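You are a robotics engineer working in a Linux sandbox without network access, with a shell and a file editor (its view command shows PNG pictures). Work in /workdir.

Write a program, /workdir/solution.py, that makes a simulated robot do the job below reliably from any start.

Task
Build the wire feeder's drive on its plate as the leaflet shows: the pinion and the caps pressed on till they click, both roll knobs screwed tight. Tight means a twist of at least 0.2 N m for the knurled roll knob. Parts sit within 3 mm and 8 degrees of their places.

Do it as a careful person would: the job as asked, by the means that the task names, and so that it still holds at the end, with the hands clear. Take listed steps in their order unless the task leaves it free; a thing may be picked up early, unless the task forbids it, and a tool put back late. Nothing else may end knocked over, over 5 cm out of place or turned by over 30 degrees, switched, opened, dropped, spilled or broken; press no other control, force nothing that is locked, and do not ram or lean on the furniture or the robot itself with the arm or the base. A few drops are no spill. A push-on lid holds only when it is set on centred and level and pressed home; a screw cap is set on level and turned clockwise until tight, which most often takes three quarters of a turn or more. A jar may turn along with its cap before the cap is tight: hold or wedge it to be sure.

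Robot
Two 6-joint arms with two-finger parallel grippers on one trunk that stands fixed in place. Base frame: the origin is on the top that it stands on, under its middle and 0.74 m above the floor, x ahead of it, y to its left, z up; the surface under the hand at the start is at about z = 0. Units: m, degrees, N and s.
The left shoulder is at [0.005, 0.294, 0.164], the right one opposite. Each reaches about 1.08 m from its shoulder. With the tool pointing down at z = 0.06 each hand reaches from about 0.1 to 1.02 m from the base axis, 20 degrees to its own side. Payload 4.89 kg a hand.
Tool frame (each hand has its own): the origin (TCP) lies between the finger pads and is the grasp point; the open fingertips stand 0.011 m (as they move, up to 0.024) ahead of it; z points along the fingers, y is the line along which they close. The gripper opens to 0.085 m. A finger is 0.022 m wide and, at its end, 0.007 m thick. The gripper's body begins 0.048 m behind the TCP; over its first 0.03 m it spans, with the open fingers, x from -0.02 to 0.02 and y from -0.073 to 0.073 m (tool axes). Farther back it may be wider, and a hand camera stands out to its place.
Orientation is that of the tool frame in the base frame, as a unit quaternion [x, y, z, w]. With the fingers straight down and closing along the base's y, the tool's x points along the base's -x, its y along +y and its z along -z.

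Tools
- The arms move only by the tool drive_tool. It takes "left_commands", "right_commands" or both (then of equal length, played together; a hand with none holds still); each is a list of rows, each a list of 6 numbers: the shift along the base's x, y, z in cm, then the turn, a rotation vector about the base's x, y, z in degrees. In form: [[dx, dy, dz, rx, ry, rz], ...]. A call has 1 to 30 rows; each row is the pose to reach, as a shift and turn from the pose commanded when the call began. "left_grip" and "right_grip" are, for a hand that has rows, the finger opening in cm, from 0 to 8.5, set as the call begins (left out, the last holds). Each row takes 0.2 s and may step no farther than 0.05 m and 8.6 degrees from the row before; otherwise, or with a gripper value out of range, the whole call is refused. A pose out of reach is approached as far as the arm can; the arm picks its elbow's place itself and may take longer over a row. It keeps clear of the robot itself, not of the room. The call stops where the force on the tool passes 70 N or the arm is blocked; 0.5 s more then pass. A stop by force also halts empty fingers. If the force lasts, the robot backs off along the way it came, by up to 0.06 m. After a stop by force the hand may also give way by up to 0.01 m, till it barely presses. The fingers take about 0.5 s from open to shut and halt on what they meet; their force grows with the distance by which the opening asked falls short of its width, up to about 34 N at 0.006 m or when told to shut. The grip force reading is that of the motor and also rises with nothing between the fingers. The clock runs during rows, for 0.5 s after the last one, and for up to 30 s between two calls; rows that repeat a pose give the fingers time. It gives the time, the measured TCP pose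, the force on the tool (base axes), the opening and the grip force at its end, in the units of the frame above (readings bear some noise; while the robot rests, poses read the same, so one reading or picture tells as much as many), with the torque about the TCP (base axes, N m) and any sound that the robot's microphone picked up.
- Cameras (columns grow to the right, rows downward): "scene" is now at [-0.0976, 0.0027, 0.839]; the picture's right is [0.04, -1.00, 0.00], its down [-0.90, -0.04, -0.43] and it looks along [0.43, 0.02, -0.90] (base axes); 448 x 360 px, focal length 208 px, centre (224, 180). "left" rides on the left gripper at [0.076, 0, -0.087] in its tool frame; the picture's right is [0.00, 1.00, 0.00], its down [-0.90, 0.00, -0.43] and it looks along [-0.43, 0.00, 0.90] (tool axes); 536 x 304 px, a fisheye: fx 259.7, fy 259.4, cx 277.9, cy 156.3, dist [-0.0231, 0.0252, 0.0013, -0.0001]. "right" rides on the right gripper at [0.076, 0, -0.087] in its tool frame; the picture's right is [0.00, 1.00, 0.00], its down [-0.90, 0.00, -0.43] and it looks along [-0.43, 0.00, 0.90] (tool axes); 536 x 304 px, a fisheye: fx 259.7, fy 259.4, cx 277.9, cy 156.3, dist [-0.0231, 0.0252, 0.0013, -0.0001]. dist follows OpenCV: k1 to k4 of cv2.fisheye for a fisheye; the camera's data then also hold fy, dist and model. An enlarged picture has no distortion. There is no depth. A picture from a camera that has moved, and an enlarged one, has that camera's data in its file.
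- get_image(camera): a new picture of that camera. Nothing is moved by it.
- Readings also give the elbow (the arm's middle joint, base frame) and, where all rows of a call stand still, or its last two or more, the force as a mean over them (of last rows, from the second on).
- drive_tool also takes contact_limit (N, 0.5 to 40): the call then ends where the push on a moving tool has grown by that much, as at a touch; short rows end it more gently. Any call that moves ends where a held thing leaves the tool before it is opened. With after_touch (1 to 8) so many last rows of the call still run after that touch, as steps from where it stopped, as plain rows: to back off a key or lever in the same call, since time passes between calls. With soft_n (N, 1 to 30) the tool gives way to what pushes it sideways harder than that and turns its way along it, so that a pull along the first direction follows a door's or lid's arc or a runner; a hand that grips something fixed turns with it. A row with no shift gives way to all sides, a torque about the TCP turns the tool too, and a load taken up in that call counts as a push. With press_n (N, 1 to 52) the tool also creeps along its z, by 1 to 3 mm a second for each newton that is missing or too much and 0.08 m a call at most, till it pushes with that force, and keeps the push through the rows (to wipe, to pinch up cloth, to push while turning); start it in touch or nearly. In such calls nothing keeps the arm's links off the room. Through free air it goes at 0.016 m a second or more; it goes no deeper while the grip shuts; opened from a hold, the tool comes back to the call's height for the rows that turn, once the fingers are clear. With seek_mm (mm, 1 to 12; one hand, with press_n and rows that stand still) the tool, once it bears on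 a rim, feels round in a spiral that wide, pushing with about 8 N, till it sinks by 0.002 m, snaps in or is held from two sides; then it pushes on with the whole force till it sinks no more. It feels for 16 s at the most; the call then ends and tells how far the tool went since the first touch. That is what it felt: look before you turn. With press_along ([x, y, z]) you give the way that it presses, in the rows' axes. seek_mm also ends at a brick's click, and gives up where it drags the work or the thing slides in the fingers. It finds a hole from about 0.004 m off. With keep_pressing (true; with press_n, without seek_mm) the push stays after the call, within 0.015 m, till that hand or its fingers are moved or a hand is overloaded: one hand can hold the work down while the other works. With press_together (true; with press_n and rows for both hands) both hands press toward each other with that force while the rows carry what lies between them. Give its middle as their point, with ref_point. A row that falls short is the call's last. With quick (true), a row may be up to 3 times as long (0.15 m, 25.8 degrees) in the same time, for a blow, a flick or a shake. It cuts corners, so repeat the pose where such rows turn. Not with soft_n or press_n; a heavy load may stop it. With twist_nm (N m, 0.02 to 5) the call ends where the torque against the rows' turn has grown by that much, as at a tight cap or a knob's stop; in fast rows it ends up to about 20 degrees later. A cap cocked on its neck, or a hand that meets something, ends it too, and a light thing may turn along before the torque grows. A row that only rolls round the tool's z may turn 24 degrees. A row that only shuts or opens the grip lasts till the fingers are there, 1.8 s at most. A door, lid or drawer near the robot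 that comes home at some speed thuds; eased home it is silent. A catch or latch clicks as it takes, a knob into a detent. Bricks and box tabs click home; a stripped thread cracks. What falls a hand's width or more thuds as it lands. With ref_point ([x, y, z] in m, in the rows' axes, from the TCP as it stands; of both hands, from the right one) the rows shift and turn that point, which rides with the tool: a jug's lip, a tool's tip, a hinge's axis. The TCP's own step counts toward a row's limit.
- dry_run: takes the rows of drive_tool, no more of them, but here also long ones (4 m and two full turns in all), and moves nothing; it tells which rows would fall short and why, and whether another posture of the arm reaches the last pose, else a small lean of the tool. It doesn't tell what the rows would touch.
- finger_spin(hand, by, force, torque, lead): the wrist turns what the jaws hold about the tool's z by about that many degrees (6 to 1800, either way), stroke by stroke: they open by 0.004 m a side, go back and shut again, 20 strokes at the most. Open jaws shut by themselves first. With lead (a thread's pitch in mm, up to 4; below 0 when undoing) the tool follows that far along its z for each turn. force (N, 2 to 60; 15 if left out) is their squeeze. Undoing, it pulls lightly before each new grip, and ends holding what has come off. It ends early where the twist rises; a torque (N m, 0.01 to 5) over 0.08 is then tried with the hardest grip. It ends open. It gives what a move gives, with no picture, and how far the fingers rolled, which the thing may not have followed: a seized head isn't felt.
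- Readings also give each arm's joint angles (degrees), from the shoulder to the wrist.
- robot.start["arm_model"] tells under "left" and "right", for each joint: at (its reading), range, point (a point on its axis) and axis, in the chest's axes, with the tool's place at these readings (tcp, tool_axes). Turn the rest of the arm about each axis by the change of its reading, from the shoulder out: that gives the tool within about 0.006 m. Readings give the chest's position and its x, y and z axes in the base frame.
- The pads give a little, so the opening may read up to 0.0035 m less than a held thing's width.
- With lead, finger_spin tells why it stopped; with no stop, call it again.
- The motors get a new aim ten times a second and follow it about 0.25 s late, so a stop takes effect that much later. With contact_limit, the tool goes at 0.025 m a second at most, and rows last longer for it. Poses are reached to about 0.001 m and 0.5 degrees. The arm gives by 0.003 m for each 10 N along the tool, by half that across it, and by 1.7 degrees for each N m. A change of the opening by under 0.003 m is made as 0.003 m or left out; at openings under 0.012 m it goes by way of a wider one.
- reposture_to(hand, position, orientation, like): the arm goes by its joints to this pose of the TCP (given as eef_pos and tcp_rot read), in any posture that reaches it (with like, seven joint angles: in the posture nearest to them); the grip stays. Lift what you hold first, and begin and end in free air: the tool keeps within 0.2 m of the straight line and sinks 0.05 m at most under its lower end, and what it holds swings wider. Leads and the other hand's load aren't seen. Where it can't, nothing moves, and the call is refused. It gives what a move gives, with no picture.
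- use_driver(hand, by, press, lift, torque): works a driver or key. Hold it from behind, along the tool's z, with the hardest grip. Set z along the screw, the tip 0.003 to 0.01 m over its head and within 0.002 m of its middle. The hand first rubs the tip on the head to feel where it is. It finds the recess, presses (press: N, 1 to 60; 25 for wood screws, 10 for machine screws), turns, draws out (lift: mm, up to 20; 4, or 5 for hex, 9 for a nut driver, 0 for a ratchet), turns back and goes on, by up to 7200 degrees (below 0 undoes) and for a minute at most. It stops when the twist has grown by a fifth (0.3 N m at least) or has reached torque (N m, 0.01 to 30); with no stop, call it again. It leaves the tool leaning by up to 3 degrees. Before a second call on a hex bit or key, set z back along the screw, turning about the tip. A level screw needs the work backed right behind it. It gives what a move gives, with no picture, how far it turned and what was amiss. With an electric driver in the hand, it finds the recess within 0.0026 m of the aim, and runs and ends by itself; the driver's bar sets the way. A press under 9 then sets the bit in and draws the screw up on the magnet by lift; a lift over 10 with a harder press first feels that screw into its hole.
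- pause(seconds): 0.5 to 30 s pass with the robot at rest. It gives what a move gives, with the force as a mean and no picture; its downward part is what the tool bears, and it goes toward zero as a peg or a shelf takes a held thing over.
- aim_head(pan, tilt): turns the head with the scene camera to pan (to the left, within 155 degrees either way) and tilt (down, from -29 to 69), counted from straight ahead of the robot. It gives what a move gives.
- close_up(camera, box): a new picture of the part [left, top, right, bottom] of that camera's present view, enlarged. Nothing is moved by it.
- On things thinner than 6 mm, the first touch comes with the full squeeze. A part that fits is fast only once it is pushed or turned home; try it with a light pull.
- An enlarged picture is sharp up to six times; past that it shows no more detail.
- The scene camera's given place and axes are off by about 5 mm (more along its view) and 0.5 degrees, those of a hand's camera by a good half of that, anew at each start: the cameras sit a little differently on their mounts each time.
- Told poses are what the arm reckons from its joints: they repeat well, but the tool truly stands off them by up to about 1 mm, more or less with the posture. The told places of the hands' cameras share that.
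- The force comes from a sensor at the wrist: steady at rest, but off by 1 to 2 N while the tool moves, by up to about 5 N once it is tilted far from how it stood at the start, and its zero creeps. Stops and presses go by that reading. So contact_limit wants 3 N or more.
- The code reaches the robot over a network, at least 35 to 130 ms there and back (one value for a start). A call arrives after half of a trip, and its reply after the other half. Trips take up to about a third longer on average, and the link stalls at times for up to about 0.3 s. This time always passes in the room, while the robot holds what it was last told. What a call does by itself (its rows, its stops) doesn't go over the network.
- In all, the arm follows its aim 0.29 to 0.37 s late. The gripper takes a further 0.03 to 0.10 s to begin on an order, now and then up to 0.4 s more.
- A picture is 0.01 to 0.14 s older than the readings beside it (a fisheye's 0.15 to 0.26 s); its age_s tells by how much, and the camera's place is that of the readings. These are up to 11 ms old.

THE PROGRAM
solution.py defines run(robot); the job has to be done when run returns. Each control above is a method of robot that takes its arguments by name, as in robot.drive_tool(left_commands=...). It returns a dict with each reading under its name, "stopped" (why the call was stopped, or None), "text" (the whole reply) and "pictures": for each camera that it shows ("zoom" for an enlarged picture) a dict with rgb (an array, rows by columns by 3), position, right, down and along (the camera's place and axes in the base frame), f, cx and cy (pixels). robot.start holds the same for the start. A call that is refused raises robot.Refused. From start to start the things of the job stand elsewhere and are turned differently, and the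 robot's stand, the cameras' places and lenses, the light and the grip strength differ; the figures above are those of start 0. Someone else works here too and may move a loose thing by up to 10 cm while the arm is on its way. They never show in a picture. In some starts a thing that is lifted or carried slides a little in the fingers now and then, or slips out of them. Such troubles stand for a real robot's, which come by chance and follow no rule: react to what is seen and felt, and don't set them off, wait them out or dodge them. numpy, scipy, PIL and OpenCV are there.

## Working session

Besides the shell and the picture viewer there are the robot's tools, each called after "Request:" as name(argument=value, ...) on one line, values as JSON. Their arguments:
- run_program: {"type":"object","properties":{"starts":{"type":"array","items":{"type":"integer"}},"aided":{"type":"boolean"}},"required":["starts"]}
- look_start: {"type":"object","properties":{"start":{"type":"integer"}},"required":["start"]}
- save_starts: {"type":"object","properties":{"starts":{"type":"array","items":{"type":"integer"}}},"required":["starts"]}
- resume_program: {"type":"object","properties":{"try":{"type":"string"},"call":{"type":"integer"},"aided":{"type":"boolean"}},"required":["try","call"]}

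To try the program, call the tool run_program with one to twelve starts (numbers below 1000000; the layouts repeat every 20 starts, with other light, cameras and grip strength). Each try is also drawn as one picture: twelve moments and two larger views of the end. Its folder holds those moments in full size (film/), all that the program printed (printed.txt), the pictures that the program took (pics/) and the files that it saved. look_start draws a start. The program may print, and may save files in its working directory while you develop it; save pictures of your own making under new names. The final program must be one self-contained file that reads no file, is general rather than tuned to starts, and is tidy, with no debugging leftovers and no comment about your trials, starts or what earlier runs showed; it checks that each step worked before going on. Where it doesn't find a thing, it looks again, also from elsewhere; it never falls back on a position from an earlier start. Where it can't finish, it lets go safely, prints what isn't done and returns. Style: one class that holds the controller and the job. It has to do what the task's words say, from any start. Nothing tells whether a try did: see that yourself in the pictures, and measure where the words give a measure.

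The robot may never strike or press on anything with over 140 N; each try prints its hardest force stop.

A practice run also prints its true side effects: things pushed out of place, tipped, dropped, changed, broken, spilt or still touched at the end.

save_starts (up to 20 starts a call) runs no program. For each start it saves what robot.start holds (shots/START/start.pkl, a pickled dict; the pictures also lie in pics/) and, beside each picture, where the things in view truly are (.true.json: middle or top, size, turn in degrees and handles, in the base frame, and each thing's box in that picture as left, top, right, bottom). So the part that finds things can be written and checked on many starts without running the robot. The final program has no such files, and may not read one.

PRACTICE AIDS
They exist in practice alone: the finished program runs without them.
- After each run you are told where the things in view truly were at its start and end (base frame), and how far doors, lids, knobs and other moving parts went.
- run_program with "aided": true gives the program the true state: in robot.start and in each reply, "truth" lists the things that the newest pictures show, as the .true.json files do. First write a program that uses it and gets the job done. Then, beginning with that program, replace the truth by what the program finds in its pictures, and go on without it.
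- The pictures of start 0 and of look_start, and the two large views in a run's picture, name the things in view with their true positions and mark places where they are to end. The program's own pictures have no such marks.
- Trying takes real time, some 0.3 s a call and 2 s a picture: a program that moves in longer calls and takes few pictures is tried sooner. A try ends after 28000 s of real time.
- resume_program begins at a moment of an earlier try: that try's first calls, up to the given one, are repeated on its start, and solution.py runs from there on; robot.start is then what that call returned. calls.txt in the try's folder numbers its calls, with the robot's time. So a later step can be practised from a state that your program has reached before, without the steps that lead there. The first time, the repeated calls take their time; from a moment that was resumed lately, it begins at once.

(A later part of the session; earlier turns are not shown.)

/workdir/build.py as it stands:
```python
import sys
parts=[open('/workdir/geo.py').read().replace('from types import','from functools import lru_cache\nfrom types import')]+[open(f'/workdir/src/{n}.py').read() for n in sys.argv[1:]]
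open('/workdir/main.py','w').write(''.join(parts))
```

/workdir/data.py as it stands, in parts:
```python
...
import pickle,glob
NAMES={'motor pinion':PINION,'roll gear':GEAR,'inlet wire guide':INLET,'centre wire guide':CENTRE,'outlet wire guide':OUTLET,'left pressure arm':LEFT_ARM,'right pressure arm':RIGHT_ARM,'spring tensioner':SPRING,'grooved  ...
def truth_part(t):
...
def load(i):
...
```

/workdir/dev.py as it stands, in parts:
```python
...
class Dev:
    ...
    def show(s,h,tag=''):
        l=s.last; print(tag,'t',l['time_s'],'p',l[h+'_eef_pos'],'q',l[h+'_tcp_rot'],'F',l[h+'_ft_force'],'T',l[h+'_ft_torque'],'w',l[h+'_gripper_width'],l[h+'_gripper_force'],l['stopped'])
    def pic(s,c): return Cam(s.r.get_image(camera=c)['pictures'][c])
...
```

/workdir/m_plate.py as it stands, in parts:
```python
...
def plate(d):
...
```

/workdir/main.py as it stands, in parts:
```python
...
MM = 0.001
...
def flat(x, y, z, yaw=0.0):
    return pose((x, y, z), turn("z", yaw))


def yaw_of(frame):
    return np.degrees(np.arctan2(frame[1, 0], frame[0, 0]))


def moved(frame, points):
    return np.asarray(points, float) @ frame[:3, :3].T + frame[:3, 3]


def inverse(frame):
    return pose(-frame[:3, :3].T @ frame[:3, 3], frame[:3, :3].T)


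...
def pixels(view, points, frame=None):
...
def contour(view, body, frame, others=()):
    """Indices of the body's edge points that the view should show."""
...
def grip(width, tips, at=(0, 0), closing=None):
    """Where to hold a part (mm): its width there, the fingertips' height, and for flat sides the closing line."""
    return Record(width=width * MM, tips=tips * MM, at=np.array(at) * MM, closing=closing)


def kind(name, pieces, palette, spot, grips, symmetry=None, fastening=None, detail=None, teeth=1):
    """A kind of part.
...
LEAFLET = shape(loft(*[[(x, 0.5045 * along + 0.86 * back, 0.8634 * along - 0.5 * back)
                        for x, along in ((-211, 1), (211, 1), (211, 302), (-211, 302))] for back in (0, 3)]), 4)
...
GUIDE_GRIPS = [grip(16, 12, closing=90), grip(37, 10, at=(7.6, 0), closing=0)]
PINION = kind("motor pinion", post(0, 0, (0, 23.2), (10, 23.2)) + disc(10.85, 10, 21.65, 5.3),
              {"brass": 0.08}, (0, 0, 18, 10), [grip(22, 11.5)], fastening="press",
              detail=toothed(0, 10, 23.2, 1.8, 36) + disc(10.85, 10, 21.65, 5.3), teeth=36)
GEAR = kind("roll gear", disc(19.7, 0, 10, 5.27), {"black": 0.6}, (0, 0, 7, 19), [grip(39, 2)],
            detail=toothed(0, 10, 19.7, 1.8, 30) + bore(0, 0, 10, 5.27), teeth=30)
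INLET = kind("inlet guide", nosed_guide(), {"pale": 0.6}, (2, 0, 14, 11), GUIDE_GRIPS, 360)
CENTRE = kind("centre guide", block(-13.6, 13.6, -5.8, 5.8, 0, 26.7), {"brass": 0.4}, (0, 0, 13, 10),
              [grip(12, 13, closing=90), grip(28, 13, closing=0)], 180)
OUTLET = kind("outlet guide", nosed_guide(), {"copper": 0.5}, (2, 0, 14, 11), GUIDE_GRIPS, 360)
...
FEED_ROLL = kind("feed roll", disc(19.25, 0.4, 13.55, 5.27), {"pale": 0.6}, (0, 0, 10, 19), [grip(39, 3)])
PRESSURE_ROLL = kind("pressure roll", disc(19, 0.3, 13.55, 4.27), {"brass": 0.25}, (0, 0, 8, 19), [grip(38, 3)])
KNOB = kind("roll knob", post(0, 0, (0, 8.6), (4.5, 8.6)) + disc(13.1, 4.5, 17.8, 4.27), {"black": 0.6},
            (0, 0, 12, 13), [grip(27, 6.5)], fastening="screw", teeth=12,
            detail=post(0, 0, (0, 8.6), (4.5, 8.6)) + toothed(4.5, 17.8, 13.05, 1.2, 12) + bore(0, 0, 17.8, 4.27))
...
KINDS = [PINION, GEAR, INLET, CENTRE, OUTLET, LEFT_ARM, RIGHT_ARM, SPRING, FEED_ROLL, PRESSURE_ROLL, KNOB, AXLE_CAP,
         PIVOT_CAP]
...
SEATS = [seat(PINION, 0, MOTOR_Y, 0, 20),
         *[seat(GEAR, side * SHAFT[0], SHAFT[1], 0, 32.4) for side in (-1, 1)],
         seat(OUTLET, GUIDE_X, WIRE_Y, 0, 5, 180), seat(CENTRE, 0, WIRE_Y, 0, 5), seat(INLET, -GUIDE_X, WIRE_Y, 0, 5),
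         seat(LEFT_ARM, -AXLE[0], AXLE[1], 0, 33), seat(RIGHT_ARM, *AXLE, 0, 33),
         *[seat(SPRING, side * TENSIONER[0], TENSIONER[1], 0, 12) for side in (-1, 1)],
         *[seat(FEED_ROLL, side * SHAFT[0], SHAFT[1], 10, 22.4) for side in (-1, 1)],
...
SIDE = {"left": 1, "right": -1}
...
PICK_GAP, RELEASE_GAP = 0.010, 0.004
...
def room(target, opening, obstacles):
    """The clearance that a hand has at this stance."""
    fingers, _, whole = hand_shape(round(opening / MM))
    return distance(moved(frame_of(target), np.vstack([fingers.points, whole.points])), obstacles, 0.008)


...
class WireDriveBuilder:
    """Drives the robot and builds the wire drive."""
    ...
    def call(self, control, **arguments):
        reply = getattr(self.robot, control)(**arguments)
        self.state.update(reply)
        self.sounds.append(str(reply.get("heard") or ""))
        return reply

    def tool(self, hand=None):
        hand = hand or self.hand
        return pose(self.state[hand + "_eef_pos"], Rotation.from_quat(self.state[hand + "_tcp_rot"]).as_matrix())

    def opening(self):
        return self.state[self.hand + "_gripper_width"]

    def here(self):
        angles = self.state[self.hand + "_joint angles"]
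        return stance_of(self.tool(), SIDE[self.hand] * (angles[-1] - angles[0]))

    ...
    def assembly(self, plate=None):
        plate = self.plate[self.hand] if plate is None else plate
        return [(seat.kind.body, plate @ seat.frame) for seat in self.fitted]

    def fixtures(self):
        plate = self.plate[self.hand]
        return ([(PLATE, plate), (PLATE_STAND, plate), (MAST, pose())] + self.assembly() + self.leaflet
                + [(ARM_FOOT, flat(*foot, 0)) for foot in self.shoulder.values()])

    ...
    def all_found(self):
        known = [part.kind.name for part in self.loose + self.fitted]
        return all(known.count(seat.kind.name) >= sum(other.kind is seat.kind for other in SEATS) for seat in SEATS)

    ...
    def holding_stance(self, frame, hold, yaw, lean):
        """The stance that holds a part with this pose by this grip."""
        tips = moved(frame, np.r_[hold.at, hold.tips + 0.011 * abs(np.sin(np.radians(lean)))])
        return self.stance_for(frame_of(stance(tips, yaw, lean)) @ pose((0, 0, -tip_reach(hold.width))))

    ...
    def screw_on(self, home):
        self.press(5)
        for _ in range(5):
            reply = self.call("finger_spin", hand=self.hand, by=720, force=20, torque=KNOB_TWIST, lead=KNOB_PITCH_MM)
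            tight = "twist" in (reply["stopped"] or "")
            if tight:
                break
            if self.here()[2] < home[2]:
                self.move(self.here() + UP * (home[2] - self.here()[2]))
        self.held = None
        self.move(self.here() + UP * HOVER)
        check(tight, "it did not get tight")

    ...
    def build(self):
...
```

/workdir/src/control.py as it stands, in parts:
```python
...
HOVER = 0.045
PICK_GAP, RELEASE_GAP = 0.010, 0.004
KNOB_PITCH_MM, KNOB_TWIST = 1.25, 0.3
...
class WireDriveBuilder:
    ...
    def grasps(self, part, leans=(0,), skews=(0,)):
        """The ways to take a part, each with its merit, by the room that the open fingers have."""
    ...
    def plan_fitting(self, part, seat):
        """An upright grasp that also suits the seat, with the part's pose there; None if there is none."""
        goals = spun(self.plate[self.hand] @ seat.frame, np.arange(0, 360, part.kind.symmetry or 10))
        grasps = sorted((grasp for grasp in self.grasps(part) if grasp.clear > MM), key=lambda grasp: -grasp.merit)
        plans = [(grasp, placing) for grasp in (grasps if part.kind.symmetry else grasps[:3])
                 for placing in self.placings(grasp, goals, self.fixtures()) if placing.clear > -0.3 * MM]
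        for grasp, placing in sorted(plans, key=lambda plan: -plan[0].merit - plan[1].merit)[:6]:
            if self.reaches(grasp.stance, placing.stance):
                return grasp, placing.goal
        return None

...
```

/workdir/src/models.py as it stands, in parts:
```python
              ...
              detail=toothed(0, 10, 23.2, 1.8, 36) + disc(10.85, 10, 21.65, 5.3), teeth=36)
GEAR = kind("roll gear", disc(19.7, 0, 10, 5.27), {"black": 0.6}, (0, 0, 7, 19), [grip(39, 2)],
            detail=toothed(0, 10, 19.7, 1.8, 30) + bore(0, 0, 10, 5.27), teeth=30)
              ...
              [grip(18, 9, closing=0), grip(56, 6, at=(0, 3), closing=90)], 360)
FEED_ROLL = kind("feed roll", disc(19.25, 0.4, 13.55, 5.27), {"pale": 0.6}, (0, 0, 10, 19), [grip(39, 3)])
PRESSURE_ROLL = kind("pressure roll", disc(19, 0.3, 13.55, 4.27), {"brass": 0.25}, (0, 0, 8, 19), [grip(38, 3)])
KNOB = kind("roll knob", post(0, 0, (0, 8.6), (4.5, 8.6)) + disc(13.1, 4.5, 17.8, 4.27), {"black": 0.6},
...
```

```bash
cd /workdir && cat > src/trace.py <<'E'


# ---- development trace
import os, pickle, time, sys
T0 = time.time(); B = []; COUNT = [0]; TRUTH = [[]]
NAMES = {PINION.name: 'motor pinion', GEAR.name: 'roll gear', INLET.name: 'inlet wire guide', CENTRE.name: 'centre wire guide',
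         OUTLET.name: 'outlet wire guide', FEED_ROLL.name: 'grooved feed roll', PRESSURE_ROLL.name: 'plain pressure roll', KNOB.name: 'knurled roll knob'}
LOG = open('log.txt', 'w', buffering=1)
def log(*a):
    print('%6.1f %5d' % (B[0].state['time_s'], time.time() - T0), *a, file=LOG)
def r1(v, k=1000): return (np.array(v) * k).round(1).tolist()
def overlay(view, items, tag):
    im = np.ascontiguousarray(view.rgb[..., ::-1]).copy()
    for body, frame, others in items:
        for u, v in pixels(view, moved(frame, body.points[contour(view, body, frame, others)])):
            cv2.circle(im, (int(round(u * 8)), int(round(v * 8))), 7, (0, 0, 255), -1, cv2.LINE_AA, 3)
    COUNT[0] += 1; cv2.imwrite('o%03d_%s.jpg' % (COUNT[0], tag), im, [1, 80]); return COUNT[0]
_locate = locate
def locate(view, k, frame, reach, spread, others, *a, **kw):
    out, q = _locate(view, k, frame, reach, spread, others, *a, **kw)
    tag = sys._getframe(1).f_code.co_name
    n = overlay(view, [(k.looks[-1], out, others)], tag)
    pickle.dump((Record(frame=view.frame, focal=view.focal, centre=view.centre, lens=None, rgb=cv2.imencode('.png', view.rgb)[1]), k.name, frame, out, B[0].tool(), B[0].opening(), B[0].plate[B[0].hand], len(B[0].fitted)), open('v%03d.pkl' % n, 'wb'))
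    m = moved(out, k.middle); ts = [t for t in TRUTH[0] if t['name'] == NAMES.get(k.name, k.name)]
    t = min(ts, key=lambda t: np.linalg.norm(t['centre'] - m), default=None)
    log('    locate', tag, 'o%d' % n, 'q %.2f' % q, 'shift', r1(out[:3, 3] - frame[:3, 3]), 'yaw %.1f' % yaw_of(out @ inverse(frame)), 'tilt %.1f' % np.degrees(np.arccos(min(1, out[2, 2]))), 'truth', t and (r1(t['centre'] - m), t['tilt']))
    return out, q
def traced(name, show):
    inner = getattr(WireDriveBuilder, name)
    def outer(self, *a, **k):
        try: out = inner(self, *a, **k)
        except RuntimeError as e:
            log('  !!', name, e); raise
        text = show(self, out, *a, **k)
        if text is not None: log(' ', name, text)
        return out
    setattr(WireDriveBuilder, name, outer)
def show_call(s, out, control, **k):
    st = (out.get('stopped') or ''); st = '' if 'changed by as much' in st else st
    if st or out.get('heard') or control == 'finger_spin' or 'press_n' in k:
        return control, k.get('press_n'), st[:150], out.get('heard'), out.get('fingers rolled'), r1(s.here()[:3]), s.state[s.hand + '_ft_force'], s.opening()
def sx(t): return r1(t[:3]) + r1(t[3:], 1)
for name, show in dict(call=show_call,
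        calibrate=lambda s, o, p: (s.hand, r1(s.plate[s.hand][:3, 3]), round(yaw_of(s.plate[s.hand]), 2), r1(s.mount_error[s.hand][:3])),
        survey=lambda s, o, e: (len(s.loose), s.all_found()),
        look_at=lambda s, o, p, *a: (s.hand, r1(p), len(s.loose), len(o)),
        plan_fitting=lambda s, o, p, seat: (o and (sx(o[0].stance), r1(o[0].clear), o[0].hold.width), round(p.score, 2)),
        plan_moving=lambda s, o, p: (o and (sx(o.stance), r1(o.clear)),),
        pick=lambda s, o, p, g: s.opening(), set_aside=lambda s, o: sx(s.here()),
        feel_down=lambda s, o, t: (r1(o), s.opening()), aim=lambda s, o, seat, g: (sx(o), r1(room(o, s.held.hold.width + RELEASE_GAP, s.fixtures()))),
        insert=lambda s, o, *a: None, seated=lambda s, o, *a: o, push=lambda s, o, *a: '', let_go=lambda s, o: '', travel=lambda s, o, *a: None,
        reaches=lambda s, o, *a: None if o else ('NO', [sx(t) for t in a])).items():
    traced(name, show)
_complete = WireDriveBuilder.complete
def complete(self, seat):
    n = SEATS.index(seat) if False else [i for i, x in enumerate(SEATS) if x is seat][0]
    if n < len(self.fitted): return
    self.call('pause', seconds=0.5)
    log('SEAT', n, seat.name)
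    pickle.dump(dict(hand=self.hand, plate=self.plate, mount_error=self.mount_error, mount=self.mount, scene_error=self.scene_error, shoulder=self.shoulder, lens=self.lens,
                     leaflet=self.leaflet[0][1], loose=[(p.kind.name, p.frame, p.score) for p in self.loose], n=n), open('seat%02d.pkl' % n, 'wb'))
    _complete(self, seat)
WireDriveBuilder.complete = complete
def run(robot):
    close_up = robot.close_up
    def wrapped(**k):
        r = close_up(**k); TRUTH[0] = r.get('truth') or []; return r
    robot.close_up = wrapped
    if RESUME:
        now = dict(robot.start); robot.start = pickle.load(open('/workdir/shots/0/start.pkl', 'rb'))
    b = WireDriveBuilder(robot); B.append(b)
    if RESUME:
        d = pickle.load(open(RESUME, 'rb')); b.state.update(now); b.fitted = SEATS[:d.pop('n')]; b.leaflet = [(LEAFLET, d.pop('leaflet'))]
        b.loose = [Record(kind=[k for k in KINDS if k.name == n][0], frame=f, score=sc) for n, f, sc in d.pop('loose')]
        b.__dict__.update(d); b.find_fixtures = lambda: None
        survey = b.survey
        def once(e): b.survey = survey
        b.survey = once
    if LAST is not None: del SEATS[LAST:]
    b.build(); log('END')
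E
cat > mkdev.py <<'E'
import sys,subprocess
subprocess.run('python build.py models vision control',shell=True)
a=dict(x.split('=') for x in sys.argv[1:])
open('solution.py','w').write(open('main.py').read()+open('src/trace.py').read()+'RESUME=%r\nLAST=%s\n'%(a.get('resume'),a.get('last')))
E
python mkdev.py && cd tmp && python - <<'E'
import sys,pickle,time; sys.path.insert(0,'/workdir')
from main import *
class R: start=pickle.load(open('/workdir/shots/3/start.pkl','rb'))
b=WireDriveBuilder(R); b.plate={h:flat(0.315,0,0.066,-90) for h in SIDE}
for seat in SEATS:
    t=time.time(); out=[]
    for hold in seat.kind.grips:
        fr=b.plate['left']@seat.frame
        yaws=np.arange(0,360,10) if hold.closing is None else [yaw_of(fr)+hold.closing+s for s in(-90,90)]
        c=[room(b.holding_stance(fr,hold,y,0),hold.width+RELEASE_GAP,b.fixtures())*1000 for y in yaws]
        out.append((round(max(c),1),sum(np.array(c)>0.5).item(),len(c)))
    print(seat.name,out,round(time.time()-t,2)); b.fitted.append(seat)
E
```

```text
motor pinion [(8.0, 36, 36)] 0.13
left roll gear [(np.float64(2.5), 4, 36)] 0.13
right roll gear [(np.float64(2.5), 4, 36)] 0.13
outlet guide [(np.float64(7.1), 2, 2), (np.float64(0.5), 0, 2)] 0.02
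centre guide [(np.float64(3.0), 2, 2), (np.float64(3.3), 2, 2)] 0.03
inlet guide [(np.float64(7.1), 2, 2), (np.float64(0.5), 0, 2)] 0.02
left pressure arm [(np.float64(6.3), 36, 36), (np.float64(7.1), 36, 36), (8.0, 18, 36)] 0.48
right pressure arm [(np.float64(6.3), 36, 36), (np.float64(7.1), 22, 36), (8.0, 18, 36)] 0.53
left spring tensioner [(np.float64(4.2), 2, 2), (np.float64(-6.9), 0, 2)] 0.03
right spring tensioner [(np.float64(4.2), 2, 2), (np.float64(-6.9), 0, 2)] 0.02
left feed roll [(np.float64(0.6), 2, 36)] 0.22
right feed roll [(np.float64(0.6), 2, 36)] 0.23
left pressure roll [(np.float64(0.1), 0, 36)] 0.23
right pressure roll [(np.float64(0.1), 0, 36)] 0.23
left roll knob [(np.float64(7.3), 36, 36)] 0.23
right roll knob [(np.float64(7.3), 36, 36)] 0.22
left axle cap [(np.float64(3.1), 24, 36)] 0.24
right axle cap [(np.float64(3.1), 24, 36)] 0.22
left pivot cap [(np.float64(3.4), 36, 36)] 0.23
right pivot cap [(np.float64(3.4), 36, 36)] 0.23
```

```bash
cd /workdir/tmp && python - <<'E'
import sys,pickle,time; sys.path.insert(0,'/workdir')
from main import *
class R: start=pickle.load(open('/workdir/shots/3/start.pkl','rb'))
b=WireDriveBuilder(R); b.plate={h:flat(0.315,0,0.066,-90) for h in SIDE}
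for i in (1,10,12):
    seat=SEATS[i]; b.fitted=SEATS[:i]; fr=b.plate['left']@seat.frame
    for tips in (2,3,5,7):
      for gap in (0,0.004):
        hold=grip(seat.kind.grips[0].width/MM,tips)
        yaws=np.arange(0,180,2.5)
        c=np.array([room(b.holding_stance(fr,hold,y,0),hold.width+gap,b.fixtures())*1000 for y in yaws])
        y=yaws[c.argmax()]
        each=[(round(room(b.holding_stance(fr,hold,y,0),hold.width+gap,[o])*1000,1),n) for o,n in zip([b.fixtures()[0]]+b.assembly(),['plate']+[s.name for s in b.fitted])]
        print(seat.name,tips,gap,c.max().round(1),y,yaws[c>0].tolist(),[(float(a),n) for a,n in sorted(each)[:3]])
E
```

```text
left roll gear 2 0 2.0 75.0 [70.0, 72.5, 75.0, 77.5, 80.0, 82.5, 85.0, 87.5, 90.0, 92.5, 95.0, 97.5] [(2.0, 'plate'), (8.0, 'motor pinion')]
left roll gear 2 0.004 2.5 77.5 [72.5, 75.0, 77.5, 80.0, 82.5, 85.0, 87.5, 90.0, 92.5, 95.0, 97.5] [(2.5, 'plate'), (8.0, 'motor pinion')]
left roll gear 3 0 3.0 77.5 [70.0, 72.5, 75.0, 77.5, 80.0, 82.5, 85.0, 87.5, 90.0, 92.5, 95.0, 97.5] [(3.0, 'plate'), (7.8, 'motor pinion')]
left roll gear 3 0.004 3.5 82.5 [72.5, 75.0, 77.5, 80.0, 82.5, 85.0, 87.5, 90.0, 92.5, 95.0, 97.5] [(3.5, 'plate'), (6.2, 'motor pinion')]
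left roll gear 5 0 5.0 82.5 [22.5, 25.0, 27.5, 30.0, 32.5, 35.0, 37.5, 40.0, 42.5, 45.0, 47.5, 50.0, 52.5, 55.0, 57.5, 60.0, 62.5, 65.0, 67.5, 70.0, 72.5, 75.0, 77.5, 80.0, 82.5, 85.0, 87.5, 90.0, 92.5, 95.0, 97.5] [(5.0, 'plate'), (6.0, 'motor pinion')]
left roll gear 5 0.004 5.5 82.5 [22.5, 25.0, 27.5, 30.0, 32.5, 35.0, 37.5, 40.0, 42.5, 45.0, 47.5, 50.0, 52.5, 55.0, 57.5, 60.0, 62.5, 65.0, 67.5, 70.0, 72.5, 75.0, 77.5, 80.0, 82.5, 85.0, 87.5, 90.0, 92.5, 95.0, 97.5] [(5.5, 'plate'), (6.2, 'motor pinion')]
left roll gear 7 0 5.7 82.5 [22.5, 25.0, 27.5, 30.0, 32.5, 35.0, 37.5, 40.0, 42.5, 45.0, 47.5, 50.0, 52.5, 55.0, 57.5, 60.0, 62.5, 65.0, 67.5, 70.0, 72.5, 75.0, 77.5, 80.0, 82.5, 85.0, 87.5, 90.0, 92.5, 95.0, 97.5] [(5.7, 'plate'), (6.0, 'motor pinion')]
left roll gear 7 0.004 5.5 82.5 [22.5, 25.0, 27.5, 30.0, 32.5, 35.0, 37.5, 40.0, 42.5, 45.0, 47.5, 50.0, 52.5, 55.0, 57.5, 60.0, 62.5, 65.0, 67.5, 70.0, 72.5, 75.0, 77.5, 80.0, 82.5, 85.0, 87.5, 90.0, 92.5, 95.0, 97.5] [(5.5, 'plate'), (6.2, 'motor pinion')]
left feed roll 2 0 2.0 80.0 [0.0, 2.5, 67.5, 70.0, 72.5, 75.0, 77.5, 80.0, 82.5, 85.0, 87.5, 90.0, 92.5, 95.0, 97.5, 100.0, 102.5, 105.0] [(2.0, 'left pressure arm'), (2.0, 'left roll gear'), (6.9, 'motor pinion')]
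left feed roll 2 0.004 1.3 2.5 [0.0, 2.5, 65.0, 67.5, 80.0, 82.5, 85.0, 87.5, 90.0, 92.5, 95.0, 97.5, 100.0] [(1.3, 'centre guide'), (1.5, 'motor pinion'), (2.1, 'inlet guide')]
left feed roll 3 0 2.7 92.5 [0.0, 2.5, 67.5, 70.0, 72.5, 75.0, 77.5, 80.0, 82.5, 85.0, 87.5, 90.0, 92.5, 95.0, 97.5, 100.0, 102.5, 105.0] [(2.7, 'left pressure arm'), (3.0, 'left roll gear'), (3.0, 'motor pinion')]
left feed roll 3 0.004 1.3 2.5 [0.0, 2.5, 65.0, 67.5, 80.0, 82.5, 85.0, 87.5, 90.0, 92.5, 95.0, 97.5, 100.0] [(1.3, 'centre guide'), (1.5, 'motor pinion'), (2.1, 'inlet guide')]
left feed roll 5 0 2.7 92.5 [0.0, 2.5, 67.5, 70.0, 72.5, 75.0, 77.5, 80.0, 82.5, 85.0, 87.5, 90.0, 92.5, 95.0, 97.5, 100.0] [(2.7, 'left pressure arm'), (3.5, 'inlet guide'), (5.0, 'left roll gear')]
left feed roll 5 0.004 1.3 2.5 [0.0, 2.5, 65.0, 67.5, 80.0, 82.5, 85.0, 87.5, 90.0, 92.5, 95.0, 97.5, 100.0] [(1.3, 'centre guide'), (1.5, 'motor pinion'), (2.1, 'inlet guide')]
left feed roll 7 0 2.7 92.5 [0.0, 2.5, 67.5, 70.0, 72.5, 75.0, 77.5, 80.0, 82.5, 85.0, 87.5, 90.0, 92.5, 95.0, 97.5, 100.0] [(2.7, 'left pressure arm'), (3.4, 'inlet guide'), (7.0, 'left roll gear')]
left feed roll 7 0.004 1.3 2.5 [0.0, 2.5, 65.0, 67.5, 80.0, 82.5, 85.0, 87.5, 90.0, 92.5, 95.0, 97.5, 100.0] [(1.3, 'centre guide'), (1.7, 'motor pinion'), (2.1, 'inlet guide')]
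left pressure roll 2 0 1.4 177.5 [0.0, 177.5] [(1.4, 'centre guide'), (1.8, 'left pressure arm'), (2.1, 'inlet guide')]
left pressure roll 2 0.004 0.0 0.0 [0.0, 177.5] [(0.0, 'left pressure arm'), (0.8, 'inlet guide'), (2.8, 'centre guide')]
left pressure roll 3 0 1.4 177.5 [0.0, 177.5] [(1.4, 'centre guide'), (1.8, 'left pressure arm'), (2.1, 'inlet guide')]
left pressure roll 3 0.004 0.1 0.0 [0.0, 177.5] [(0.1, 'left pressure arm'), (0.8, 'inlet guide'), (2.8, 'centre guide')]
left pressure roll 5 0 1.4 177.5 [0.0, 177.5] [(1.4, 'centre guide'), (2.0, 'left pressure arm'), (2.1, 'inlet guide')]
left pressure roll 5 0.004 1.3 177.5 [0.0, 177.5] [(1.3, 'centre guide'), (1.8, 'left pressure arm'), (2.0, 'inlet guide')]
left pressure roll 7 0 1.4 177.5 [0.0, 10.0, 177.5] [(1.4, 'centre guide'), (2.1, 'inlet guide'), (3.3, 'left pressure arm')]
left pressure roll 7 0.004 1.3 177.5 [0.0, 177.5] [(1.3, 'centre guide'), (2.0, 'inlet guide'), (3.8, 'left pressure arm')]
```

```bash
cd /workdir && python - <<'E'
s=open('src/models.py').read()
s=s.replace("[grip(39, 2)]","[grip(39, 3)]").replace("(0, 0, 10, 19), [grip(39, 3)]","(0, 0, 10, 19), [grip(38.5, 4)]").replace("[grip(38, 3)]","[grip(38, 5.5)]")
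open('src/models.py','w').write(s)
s=open('src/control.py').read()
s=s.replace("PICK_GAP, RELEASE_GAP = 0.010, 0.004","PICK_GAP, RELEASE_GAP = 0.010, 0.0035")
s=s.replace("part.kind.symmetry or 10))","part.kind.symmetry or 2))").replace("else grasps[:3])","else grasps[:2])")
open('src/control.py','w').write(s)
E
python mkdev.py last=6
```

```text
(no output)
```

Request:
run_program(starts=[0,2,5,7], aided=true)

```text
start 0: the program ran to its end; ended at 1213 s after 819 calls; force stops 0; side effects: none; picture: runs/016_start0/film.png
truly, at the start (base frame, m): centre wire guide middle [0.281, -0.168, 0.014], turned -69.0 degrees; inlet wire guide middle [0.253, 0.177, 0.013], turned -120.0 degrees; outlet wire guide middle [0.177, -0.149, 0.013], turned -67.0 degrees; roll gear middle [0.207, 0.044, 0.005], turned -103.0 degrees; grooved feed roll middle [0.325, 0.233, 0.007], turned -78.0 degrees; plain pressure roll middle [0.345, 0.319, 0.007], turned -105.0 degrees; left pressure arm middle [0.379, 0.144, 0.017], turned -64.0 degrees; spring tensioner middle [0.331, 0.443, 0.012], turned -95.0 degrees; roll gear middle [0.341, -0.147, 0.005], turned -117.0 degrees; grooved feed roll middle [0.35, -0.235, 0.007], turned -75.0 degrees; plain pressure roll middle [0.358, -0.303, 0.007], turned -104.0 degrees; right pressure arm middle [0.457, -0.227, 0.017], turned -65.0 degrees; spring tensioner middle [0.464, -0.421, 0.012], turned -98.0 degrees; motor pinion middle [0.182, 0.129, 0.011], turned -85.0 degrees; knurled roll knob middle [0.177, 0.229, 0.009], turned -103.0 degrees; axle cap middle [0.438, 0.329, 0.007], turned -67.0 degrees
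truly, at the end (base frame, m): centre wire guide middle [0.281, -0.168, 0.014], turned -69.0 degrees; inlet wire guide middle [0.253, 0.177, 0.013], turned -120.0 degrees; outlet wire guide middle [0.177, -0.149, 0.013], turned -67.0 degrees; roll gear middle [0.29, 0.038, 0.071], turned 162.0 degrees; grooved feed roll middle [0.325, 0.233, 0.007], turned -78.0 degrees; plain pressure roll middle [0.345, 0.319, 0.007], turned -105.0 degrees; left pressure arm middle [0.379, 0.144, 0.017], turned -64.0 degrees; spring tensioner middle [0.331, 0.443, 0.012], turned -95.0 degrees; roll gear middle [0.317, -0.129, 0.005], turned -117.0 degrees; grooved feed roll middle [0.35, -0.235, 0.007], turned -75.0 degrees; plain pressure roll middle [0.358, -0.303, 0.007], turned -104.0 degrees; right pressure arm middle [0.457, -0.227, 0.017], turned -65.0 degrees; spring tensioner middle [0.464, -0.421, 0.012], turned -98.0 degrees; motor pinion middle [0.268, 0.0, 0.077], turned -98.0 degrees; knurled roll knob middle [0.177, 0.229, 0.009], turned -103.0 degrees; axle cap middle [0.438, 0.329, 0.007], turned -67.0 degrees
left roll gear: it does not sit at its place
left roll gear: it is no longer where it was seen
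left roll gear: no such part is to be seen
left roll gear: no such part is to be seen
left roll gear: no such part is to be seen
left roll gear: no such part is to be seen
left roll gear: no such part is to be seen
left roll gear: no such part is to be seen
Stopped: the left roll gear could not be fitted
Not done: left roll gear, right roll gear, outlet guide, centre guide, inlet guide

start 2: the program ran to its end; ended at 507 s after 304 calls; force stops 0; side effects: none; picture: runs/016_start2/film.png
truly, at the start (base frame, m): centre wire guide middle [0.243, -0.256, 0.014], turned -71.0 degrees; inlet wire guide middle [0.342, 0.037, 0.013], turned -101.0 degrees; outlet wire guide middle [0.214, -0.39, 0.013], turned -80.0 degrees; roll gear middle [0.427, 0.021, 0.005], turned -106.0 degrees; grooved feed roll middle [0.353, 0.144, 0.007], turned -119.0 degrees; plain pressure roll middle [0.346, 0.216, 0.007], turned -104.0 degrees; left pressure arm middle [0.447, 0.128, 0.017], turned -102.0 degrees; spring tensioner middle [0.484, 0.268, 0.012], turned -59.0 degrees; roll gear middle [0.337, -0.263, 0.005], turned -99.0 degrees; grooved feed roll middle [0.349, -0.327, 0.007], turned -96.0 degrees; plain pressure roll middle [0.331, -0.407, 0.007], turned -56.0 degrees; right pressure arm middle [0.427, -0.315, 0.017], turned -112.0 degrees; spring tensioner middle [0.357, -0.507, 0.012], turned -124.0 degrees; motor pinion middle [0.186, 0.018, 0.011], turned -77.0 degrees; knurled roll knob middle [0.171, 0.117, 0.009], turned -53.0 degrees; axle cap middle [0.452, 0.215, 0.007], turned -106.0 degrees
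truly, at the end (base frame, m): centre wire guide middle [0.31, -0.1, 0.08], turned 90.0 degrees; inlet wire guide middle [0.31, -0.027, 0.079], turned -90.0 degrees; outlet wire guide middle [0.31, -0.173, 0.079], turned 89.0 degrees; roll gear middle [0.29, -0.138, 0.071], turned -58.0 degrees; grooved feed roll middle [0.353, 0.144, 0.007], turned -119.0 degrees; plain pressure roll middle [0.346, 0.216, 0.007], turned -104.0 degrees; left pressure arm middle [0.447, 0.128, 0.017], turned -102.0 degrees; spring tensioner middle [0.484, 0.268, 0.012], turned -59.0 degrees; roll gear middle [0.29, -0.062, 0.071], turned -80.0 degrees; grooved feed roll middle [0.349, -0.327, 0.007], turned -96.0 degrees; plain pressure roll middle [0.331, -0.407, 0.007], turned -56.0 degrees; right pressure arm middle [0.427, -0.315, 0.017], turned -112.0 degrees; spring tensioner middle [0.357, -0.507, 0.012], turned -124.0 degrees; motor pinion middle [0.268, -0.1, 0.077], turned -74.0 degrees; knurled roll knob middle [0.171, 0.117, 0.009], turned -53.0 degrees; axle cap middle [0.452, 0.215, 0.007], turned -106.0 degrees
outlet guide: it does not go on to its place
outlet guide: it does not go on to its place
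The wire drive is built.

start 5: the program ran to its end; ended at 264 s after 165 calls; force stops 0; side effects: none; picture: runs/016_start5/film.png
truly, at the start (base frame, m): centre wire guide middle [0.168, -0.114, 0.014], turned -102.0 degrees; inlet wire guide middle [0.265, 0.26, 0.013], turned -52.0 degrees; outlet wire guide middle [0.154, -0.169, 0.013], turned -94.0 degrees; roll gear middle [0.328, 0.146, 0.005], turned -97.0 degrees; grooved feed roll middle [0.325, 0.238, 0.007], turned -102.0 degrees; plain pressure roll middle [0.348, 0.329, 0.007], turned -70.0 degrees; left pressure arm middle [0.411, 0.223, 0.017], turned -103.0 degrees; spring tensioner middle [0.378, 0.382, 0.012], turned -86.0 degrees; roll gear middle [0.208, -0.051, 0.005], turned -81.0 degrees; grooved feed roll middle [0.343, -0.232, 0.007], turned -86.0 degrees; plain pressure roll middle [0.362, -0.312, 0.007], turned -80.0 degrees; right pressure arm middle [0.413, -0.194, 0.017], turned -94.0 degrees; spring tensioner middle [0.475, -0.417, 0.012], turned -91.0 degrees; motor pinion middle [0.149, 0.15, 0.011], turned -69.0 degrees; knurled roll knob middle [0.17, 0.283, 0.009], turned -118.0 degrees; axle cap middle [0.482, 0.327, 0.007], turned -104.0 degrees
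truly, at the end (base frame, m): centre wire guide middle [0.31, 0.0, 0.08], turned -89.0 degrees; inlet wire guide middle [0.31, 0.072, 0.079], turned -90.0 degrees; outlet wire guide middle [0.31, -0.073, 0.079], turned 89.0 degrees; roll gear middle [0.29, -0.038, 0.071], turned -104.0 degrees; grooved feed roll middle [0.325, 0.238, 0.007], turned -102.0 degrees; plain pressure roll middle [0.348, 0.329, 0.007], turned -70.0 degrees; left pressure arm middle [0.411, 0.223, 0.017], turned -103.0 degrees; spring tensioner middle [0.378, 0.382, 0.012], turned -86.0 degrees; roll gear middle [0.29, 0.038, 0.071], turned -174.0 degrees; grooved feed roll middle [0.343, -0.232, 0.007], turned -86.0 degrees; plain pressure roll middle [0.362, -0.312, 0.007], turned -80.0 degrees; right pressure arm middle [0.413, -0.194, 0.017], turned -94.0 degrees; spring tensioner middle [0.475, -0.417, 0.012], turned -91.0 degrees; motor pinion middle [0.268, 0.0, 0.077], turned -78.0 degrees; axle cap middle [0.482, 0.327, 0.007], turned -104.0 degrees; knurled roll knob middle [0.146, -0.25, 0.009], turned -71.0 degrees
The wire drive is built.

start 7: the program ran to its end; ended at 730 s after 432 calls; force stops 0; side effects: none; picture: runs/016_start7/film.png
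truly, at the start (base frame, m): centre wire guide middle [0.237, -0.164, 0.014], turned -61.0 degrees; inlet wire guide middle [0.18, 0.159, 0.013], turned -83.0 degrees; outlet wire guide middle [0.177, -0.263, 0.013], turned -52.0 degrees; roll gear middle [0.329, 0.138, 0.005], turned -93.0 degrees; grooved feed roll middle [0.345, 0.228, 0.007], turned -91.0 degrees; plain pressure roll middle [0.35, 0.335, 0.007], turned -82.0 degrees; left pressure arm middle [0.411, 0.224, 0.017], turned -88.0 degrees; spring tensioner middle [0.432, 0.377, 0.012], turned -71.0 degrees; roll gear middle [0.309, -0.164, 0.005], turned -82.0 degrees; grooved feed roll middle [0.446, -0.123, 0.007], turned -122.0 degrees; plain pressure roll middle [0.355, -0.315, 0.007], turned -97.0 degrees; right pressure arm middle [0.423, -0.221, 0.017], turned -96.0 degrees; spring tensioner middle [0.431, -0.407, 0.012], turned -89.0 degrees; motor pinion middle [0.203, 0.066, 0.011], turned -118.0 degrees; knurled roll knob middle [0.156, 0.325, 0.009], turned -79.0 degrees; axle cap middle [0.293, 0.197, 0.007], turned -67.0 degrees
truly, at the end (base frame, m): centre wire guide middle [0.237, -0.164, 0.014], turned -61.0 degrees; inlet wire guide middle [0.18, 0.159, 0.013], turned -83.0 degrees; outlet wire guide middle [0.177, -0.263, 0.013], turned -52.0 degrees; roll gear middle [0.29, 0.038, 0.071], turned -96.0 degrees; grooved feed roll middle [0.345, 0.228, 0.007], turned -91.0 degrees; plain pressure roll middle [0.35, 0.335, 0.007], turned -82.0 degrees; left pressure arm middle [0.411, 0.224, 0.017], turned -88.0 degrees; spring tensioner middle [0.432, 0.377, 0.012], turned -71.0 degrees; roll gear middle [0.144, -0.09, 0.005], turned -72.0 degrees; grooved feed roll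 middle [0.446, -0.123, 0.007], turned -122.0 degrees; plain pressure roll middle [0.355, -0.315, 0.007], turned -97.0 degrees; right pressure arm middle [0.423, -0.221, 0.017], turned -96.0 degrees; spring tensioner middle [0.431, -0.407, 0.012], turned -89.0 degrees; motor pinion middle [0.268, 0.0, 0.077], turned -158.0 degrees; knurled roll knob middle [0.156, 0.325, 0.009], turned -79.0 degrees; axle cap middle [0.293, 0.197, 0.007], turned -67.0 degrees
left roll gear: it does not sit at its place
left roll gear: it does not go on to its place
left roll gear: it does not go on to its place
left roll gear: it does not go on to its place
left roll gear: it does not go on to its place
left roll gear: it does not go on to its place
left roll gear: it does not go on to its place
left roll gear: it does not go on to its place
Stopped: the left roll gear could not be fitted
Not done: left roll gear, right roll gear, outlet guide, centre guide, inlet guide
```

```bash
cd /workdir; cut -c1-220 runs/016_start5/log.txt; head -40 runs/016_start0/log.txt | cut -c1-220
```

```text
  21.8    25   calibrate ('left', [317.9, 0.4, 65.5], np.float64(-89.95), [0.1, -2.4, -0.2])
  40.6    45   calibrate ('right', [319.2, -0.0, 66.9], np.float64(-90.09), [-1.7, -0.5, 0.2])
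  45.0    64   survey (16, True)
  52.9    65 SEAT 0 motor pinion
  56.7    71   look_at ('left', [148.8, 151.2, 10.8], 17, 0)
  56.7    73   plan_fitting (([148.2, 150.1, 35.8, -40.0, 0.0], 8.0, 0.022), np.float64(0.83))
  61.0    78     locate pick o1 q 0.84 shift [-0.1, 0.3, -0.0] yaw 1.5 tilt 0.0 truth ([0.9, -0.4, 0.2], 0)
  65.6    82   feel_down (-1.6, 0.0319)
  68.5    86   pick 0.022
  73.6    95     locate aim o2 q 0.72 shift [-0.2, 0.0, -0.0] yaw 0.0 tilt 0.6 truth ([0.7, -0.7, 0.2], 1)
  73.6    95   aim ([267.9, -0.2, 100.9, -49.5, 0.3], 7.2)
  77.5    99   feel_down (1.7, 0.022)
  79.8   104   call ('drive_tool', 30, '', 'snap', None, [268.2, -0.1, 100.3], [-5.1, 6.1, 29.3], 0.022)
  84.9   110     locate seated o3 q 0.91 shift [-0.1, 0.2, 0.8] yaw -0.0 tilt 0.5 truth ([0.7, -0.5, -0.2], 0)
  84.9   110   seated True
  86.1   111 SEAT 1 left roll gear
  88.2   115   look_at ('left', [208.0, -51.6, 5.0], 16, 0)
  88.2   117   plan_fitting (([206.5, -49.3, 25.8, 0.0, 0.0], 4.5, 0.039), np.float64(0.75))
  93.7   121     locate pick o4 q 0.82 shift [0.6, -0.7, -0.1] yaw 2.7 tilt 0.0 truth ([0.9, -1.0, 0.1], 0)
  98.2   125   feel_down (-0.8, 0.0493)
 101.1   128   pick 0.0389
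 107.5   137     locate aim o5 q 0.91 shift [-0.5, 0.9, -0.1] yaw 0.1 tilt 0.3 truth ([0.3, -1.2, -0.0], 0)
 107.5   137   aim ([290.3, 38.3, 91.5, -92.5, 0.1], 3.5)
 114.7   146   feel_down (0.7, 0.0389)
 118.8   153     locate seated o6 q 0.82 shift [0.2, -0.0, 0.2] yaw 0.4 tilt 0.2 truth ([0.4, -0.3, 0.2], 0)
 118.8   153   seated True
 120.0   154 SEAT 2 right roll gear
 122.8   159   look_at ('left', [329.0, 149.2, 5.0], 15, 0)
 122.8   163   plan_fitting (([327.0, 147.3, 25.8, -70.0, 0.0], 4.4, 0.039), np.float64(0.81))
 128.2   167     locate pick o7 q 0.80 shift [0.6, -0.3, -0.1] yaw -0.9 tilt 0.0 truth ([0.4, -1.1, 0.1], 0)
 132.7   171   feel_down (-1.3, 0.0493)
 135.5   175   pick 0.0389
 140.6   183     locate aim o8 q 0.93 shift [-0.5, 0.3, -0.1] yaw -0.5 tilt 0.1 truth ([1.1, -1.5, 0.3], 0)
 140.6   183   aim ([290.1, -37.7, 90.7, -76.6, -0.3], 2.8)
 145.5   189   feel_down (0.8, 0.0389)
 150.2   194     locate seated o9 q 0.86 shift [0.3, 0.0, 0.1] yaw -0.1 tilt 0.3 truth ([0.4, -0.3, 0.3], 0)
 150.2   194   seated True
 151.3   195 SEAT 3 outlet guide
 159.0   204   look_at ('right', [153.8, -168.1, 12.9], 15, 0)
 159.0   205   plan_fitting (([155.7, -161.4, 36.5, 86.0, 0.0], 8.0, 0.016), np.float64(0.72))
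 161.8   208     locate pick o10 q 0.93 shift [0.1, -0.1, -0.0] yaw -0.4 tilt 0.0 truth ([-1.2, 0.1, 0.1], 0)
 166.7   211   feel_down (-0.9, 0.0264)
 169.5   215   pick 0.0159
 179.4   229     locate aim o11 q 0.85 shift [1.0, 0.3, -0.0] yaw 1.4 tilt 0.2 truth ([-0.9, -0.3, 0.2], 0)
 179.4   229   aim ([309.7, -80.5, 103.2, -91.5, 0.1], 6.8)
 184.8   235   feel_down (0.0, 0.0159)
 189.2   240     locate seated o12 q 0.85 shift [-0.2, 0.2, 0.5] yaw -1.4 tilt 0.2 truth ([-0.8, -0.9, -1.2], 0)
 189.2   240   seated True
 190.4   241 SEAT 4 centre guide
 196.9   247   look_at ('right', [169.3, -114.5, 13.4], 14, 0)
 196.9   248   plan_fitting (([169.1, -113.3, 37.5, 79.0, 0.0], 8.0, 0.012), np.float64(0.75))
 199.4   251     locate pick o13 q 0.94 shift [0.3, -0.7, -0.0] yaw -1.3 tilt 0.0 truth ([-1.4, 0.0, 0.7], 0)
 204.6   255   feel_down (-0.4, 0.0223)
 207.5   257   pick 0.0119
 213.1   266     locate aim o14 q 0.98 shift [1.1, -0.1, 0.0] yaw -1.2 tilt 0.2 truth ([-0.9, -0.6, 0.2], 0)
 213.1   266   aim ([309.4, 0.6, 104.7, 91.0, 0.0], 3.3)
 218.3   272   feel_down (0.1, 0.0119)
 222.9   277     locate seated o15 q 0.99 shift [-0.1, -0.2, -0.3] yaw 0.7 tilt 0.5 truth ([-0.7, 0.3, 0.2], 0)
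 222.9   277   seated True
 224.1   278 SEAT 5 inlet guide
 230.7   285   look_at ('left', [266.1, 263.0, 12.9], 14, 0)
 230.7   286   plan_fitting (([265.0, 262.8, 36.5, -47.0, 0.0], 8.0, 0.016), np.float64(0.47))
 234.3   288     locate pick o16 q 0.85 shift [-5.4, 3.8, 0.0] yaw -4.3 tilt 0.0 truth ([0.6, -0.7, 0.1], 0)
 239.5   292   feel_down (-0.9, 0.0255)
 242.3   296   pick 0.0159
 248.1   303     locate aim o17 q 0.66 shift [-0.9, -0.3, 0.0] yaw 0.0 tilt 0.3 truth ([1.1, -0.7, -0.4], 0)
 248.1   304   aim ([310.1, 80.1, 101.8, -90.4, 0.0], 6.9)
 253.1   309   feel_down (3.5, 0.0159)
 255.4   311   call ('drive_tool', 10, '', None, None, [310.2, 80.8, 102.4], [-2.8, 2.6, 10.5], 0.0159)
 259.8   316     locate seated o18 q 0.86 shift [0.1, 0.1, 0.8] yaw -0.5 tilt 0.1 truth ([0.8, -1.1, -0.1], 0)
 259.8   316   seated True
 263.7   319 END
  21.5    23   calibrate ('left', [318.3, -0.7, 66.3], np.float64(-90.06), [2.6, -0.2, 5.6])
  40.5    45   calibrate ('right', [317.8, 1.1, 66.5], np.float64(-90.12), [-0.6, -1.2, 7.0])
  44.9    64   survey (16, True)
  53.0    65 SEAT 0 motor pinion
  56.6    70   look_at ('left', [183.7, 130.5, 10.8], 16, 0)
  56.6    73   plan_fitting (([181.3, 127.1, 35.8, -40.0, 0.0], 8.0, 0.022), np.float64(0.73))
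  61.0    76     locate pick o1 q 0.90 shift [0.2, 1.1, 0.0] yaw 5.4 tilt 0.0 truth ([0.5, 0.7, 0.1], 0)
  66.3    82   feel_down (-1.1, 0.032)
  69.2    86   pick 0.0213
  74.2    95     locate aim o2 q 0.80 shift [-0.3, -0.4, -0.1] yaw 0.1 tilt 0.3 truth ([-0.1, 0.0, -0.3], 0)
  74.2    95   aim ([268.4, -0.4, 101.9, -53.4, -0.2], 7.2)
  80.4   101   feel_down (1.2, 0.0213)
  82.8   106   call ('drive_tool', 30, '', 'snap', None, [268.7, -0.8, 100.5], [-5.9, 4.2, 30.3], 0.0213)
  87.6   113     locate seated o3 q 0.94 shift [-0.0, 0.0, 0.4] yaw 0.0 tilt 0.4 truth ([0.5, 0.5, -0.5], 0)
  87.6   113   seated True
  88.8   114 SEAT 1 left roll gear
  90.8   116   look_at ('left', [205.6, 43.5, 5.0], 15, 0)
  90.8   119   plan_fitting (([206.6, 43.5, 25.8, 0.0, 0.0], 4.5, 0.039), np.float64(0.66))
  96.2   124     locate pick o4 q 0.86 shift [0.6, -0.3, -0.1] yaw 4.5 tilt 0.0 truth ([-0.2, 0.8, 0.1], 0)
 100.9   127   feel_down (-0.7, 0.0491)
 103.8   129   pick 0.0385
 110.2   141     locate aim o5 q 0.96 shift [-0.3, -0.8, -0.1] yaw 0.5 tilt 0.0 truth ([-0.1, 1.2, 0.2], 0)
 110.2   141   aim ([290.1, 38.2, 92.3, -94.8, 0.2], 3.5)
 117.5   152   feel_down (-0.2, 0.0385)
 122.0   159     locate seated o6 q 0.00 shift [0.0, 0.0, -9.5] yaw -0.0 tilt 0.1 truth ([0.4, 0.8, 9.2], 0)
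 122.0   159   seated False
 126.3   164   feel_down (25.0, 0.0)
 128.6   167   call ('drive_tool', 15, '', None, None, [290.0, 36.7, 122.4], [-2.8, 3.2, 13.5], 0.0)
 129.7   168   push 
 130.9   171     locate seated o7 q 0.47 shift [0.1, -0.1, -9.1] yaw 0.1 tilt 0.2 truth ([0.1, 1.1, 8.6], 0)
 130.9   171   seated False
 132.2   172   let_go 
 139.1   180   look_at ('right', [339.8, -143.9, 5.0], 14, 0)
 139.1   183   plan_fitting (([340.0, -145.9, 25.8, 70.0, 0.0], 4.5, 0.039), np.float64(0.9))
 143.9   188     locate pick o8 q 0.07 shift [8.6, -4.1, -0.0] yaw 7.7 tilt 0.0 truth ([-31.6, 21.0, 0.0], 0)
 146.6   193   look_at ('right', [340.0, -145.9, 5.0], 13, 0)
 146.6   193   !! pick it is no longer where it was seen
 148.9   194   let_go 
 161.1   215   look_at ('left', [200.0, 340.0, 0.0], 14, 311)
 166.8   221   look_at ('right', [200.0, -340.0, 0.0], 16, 205)
```

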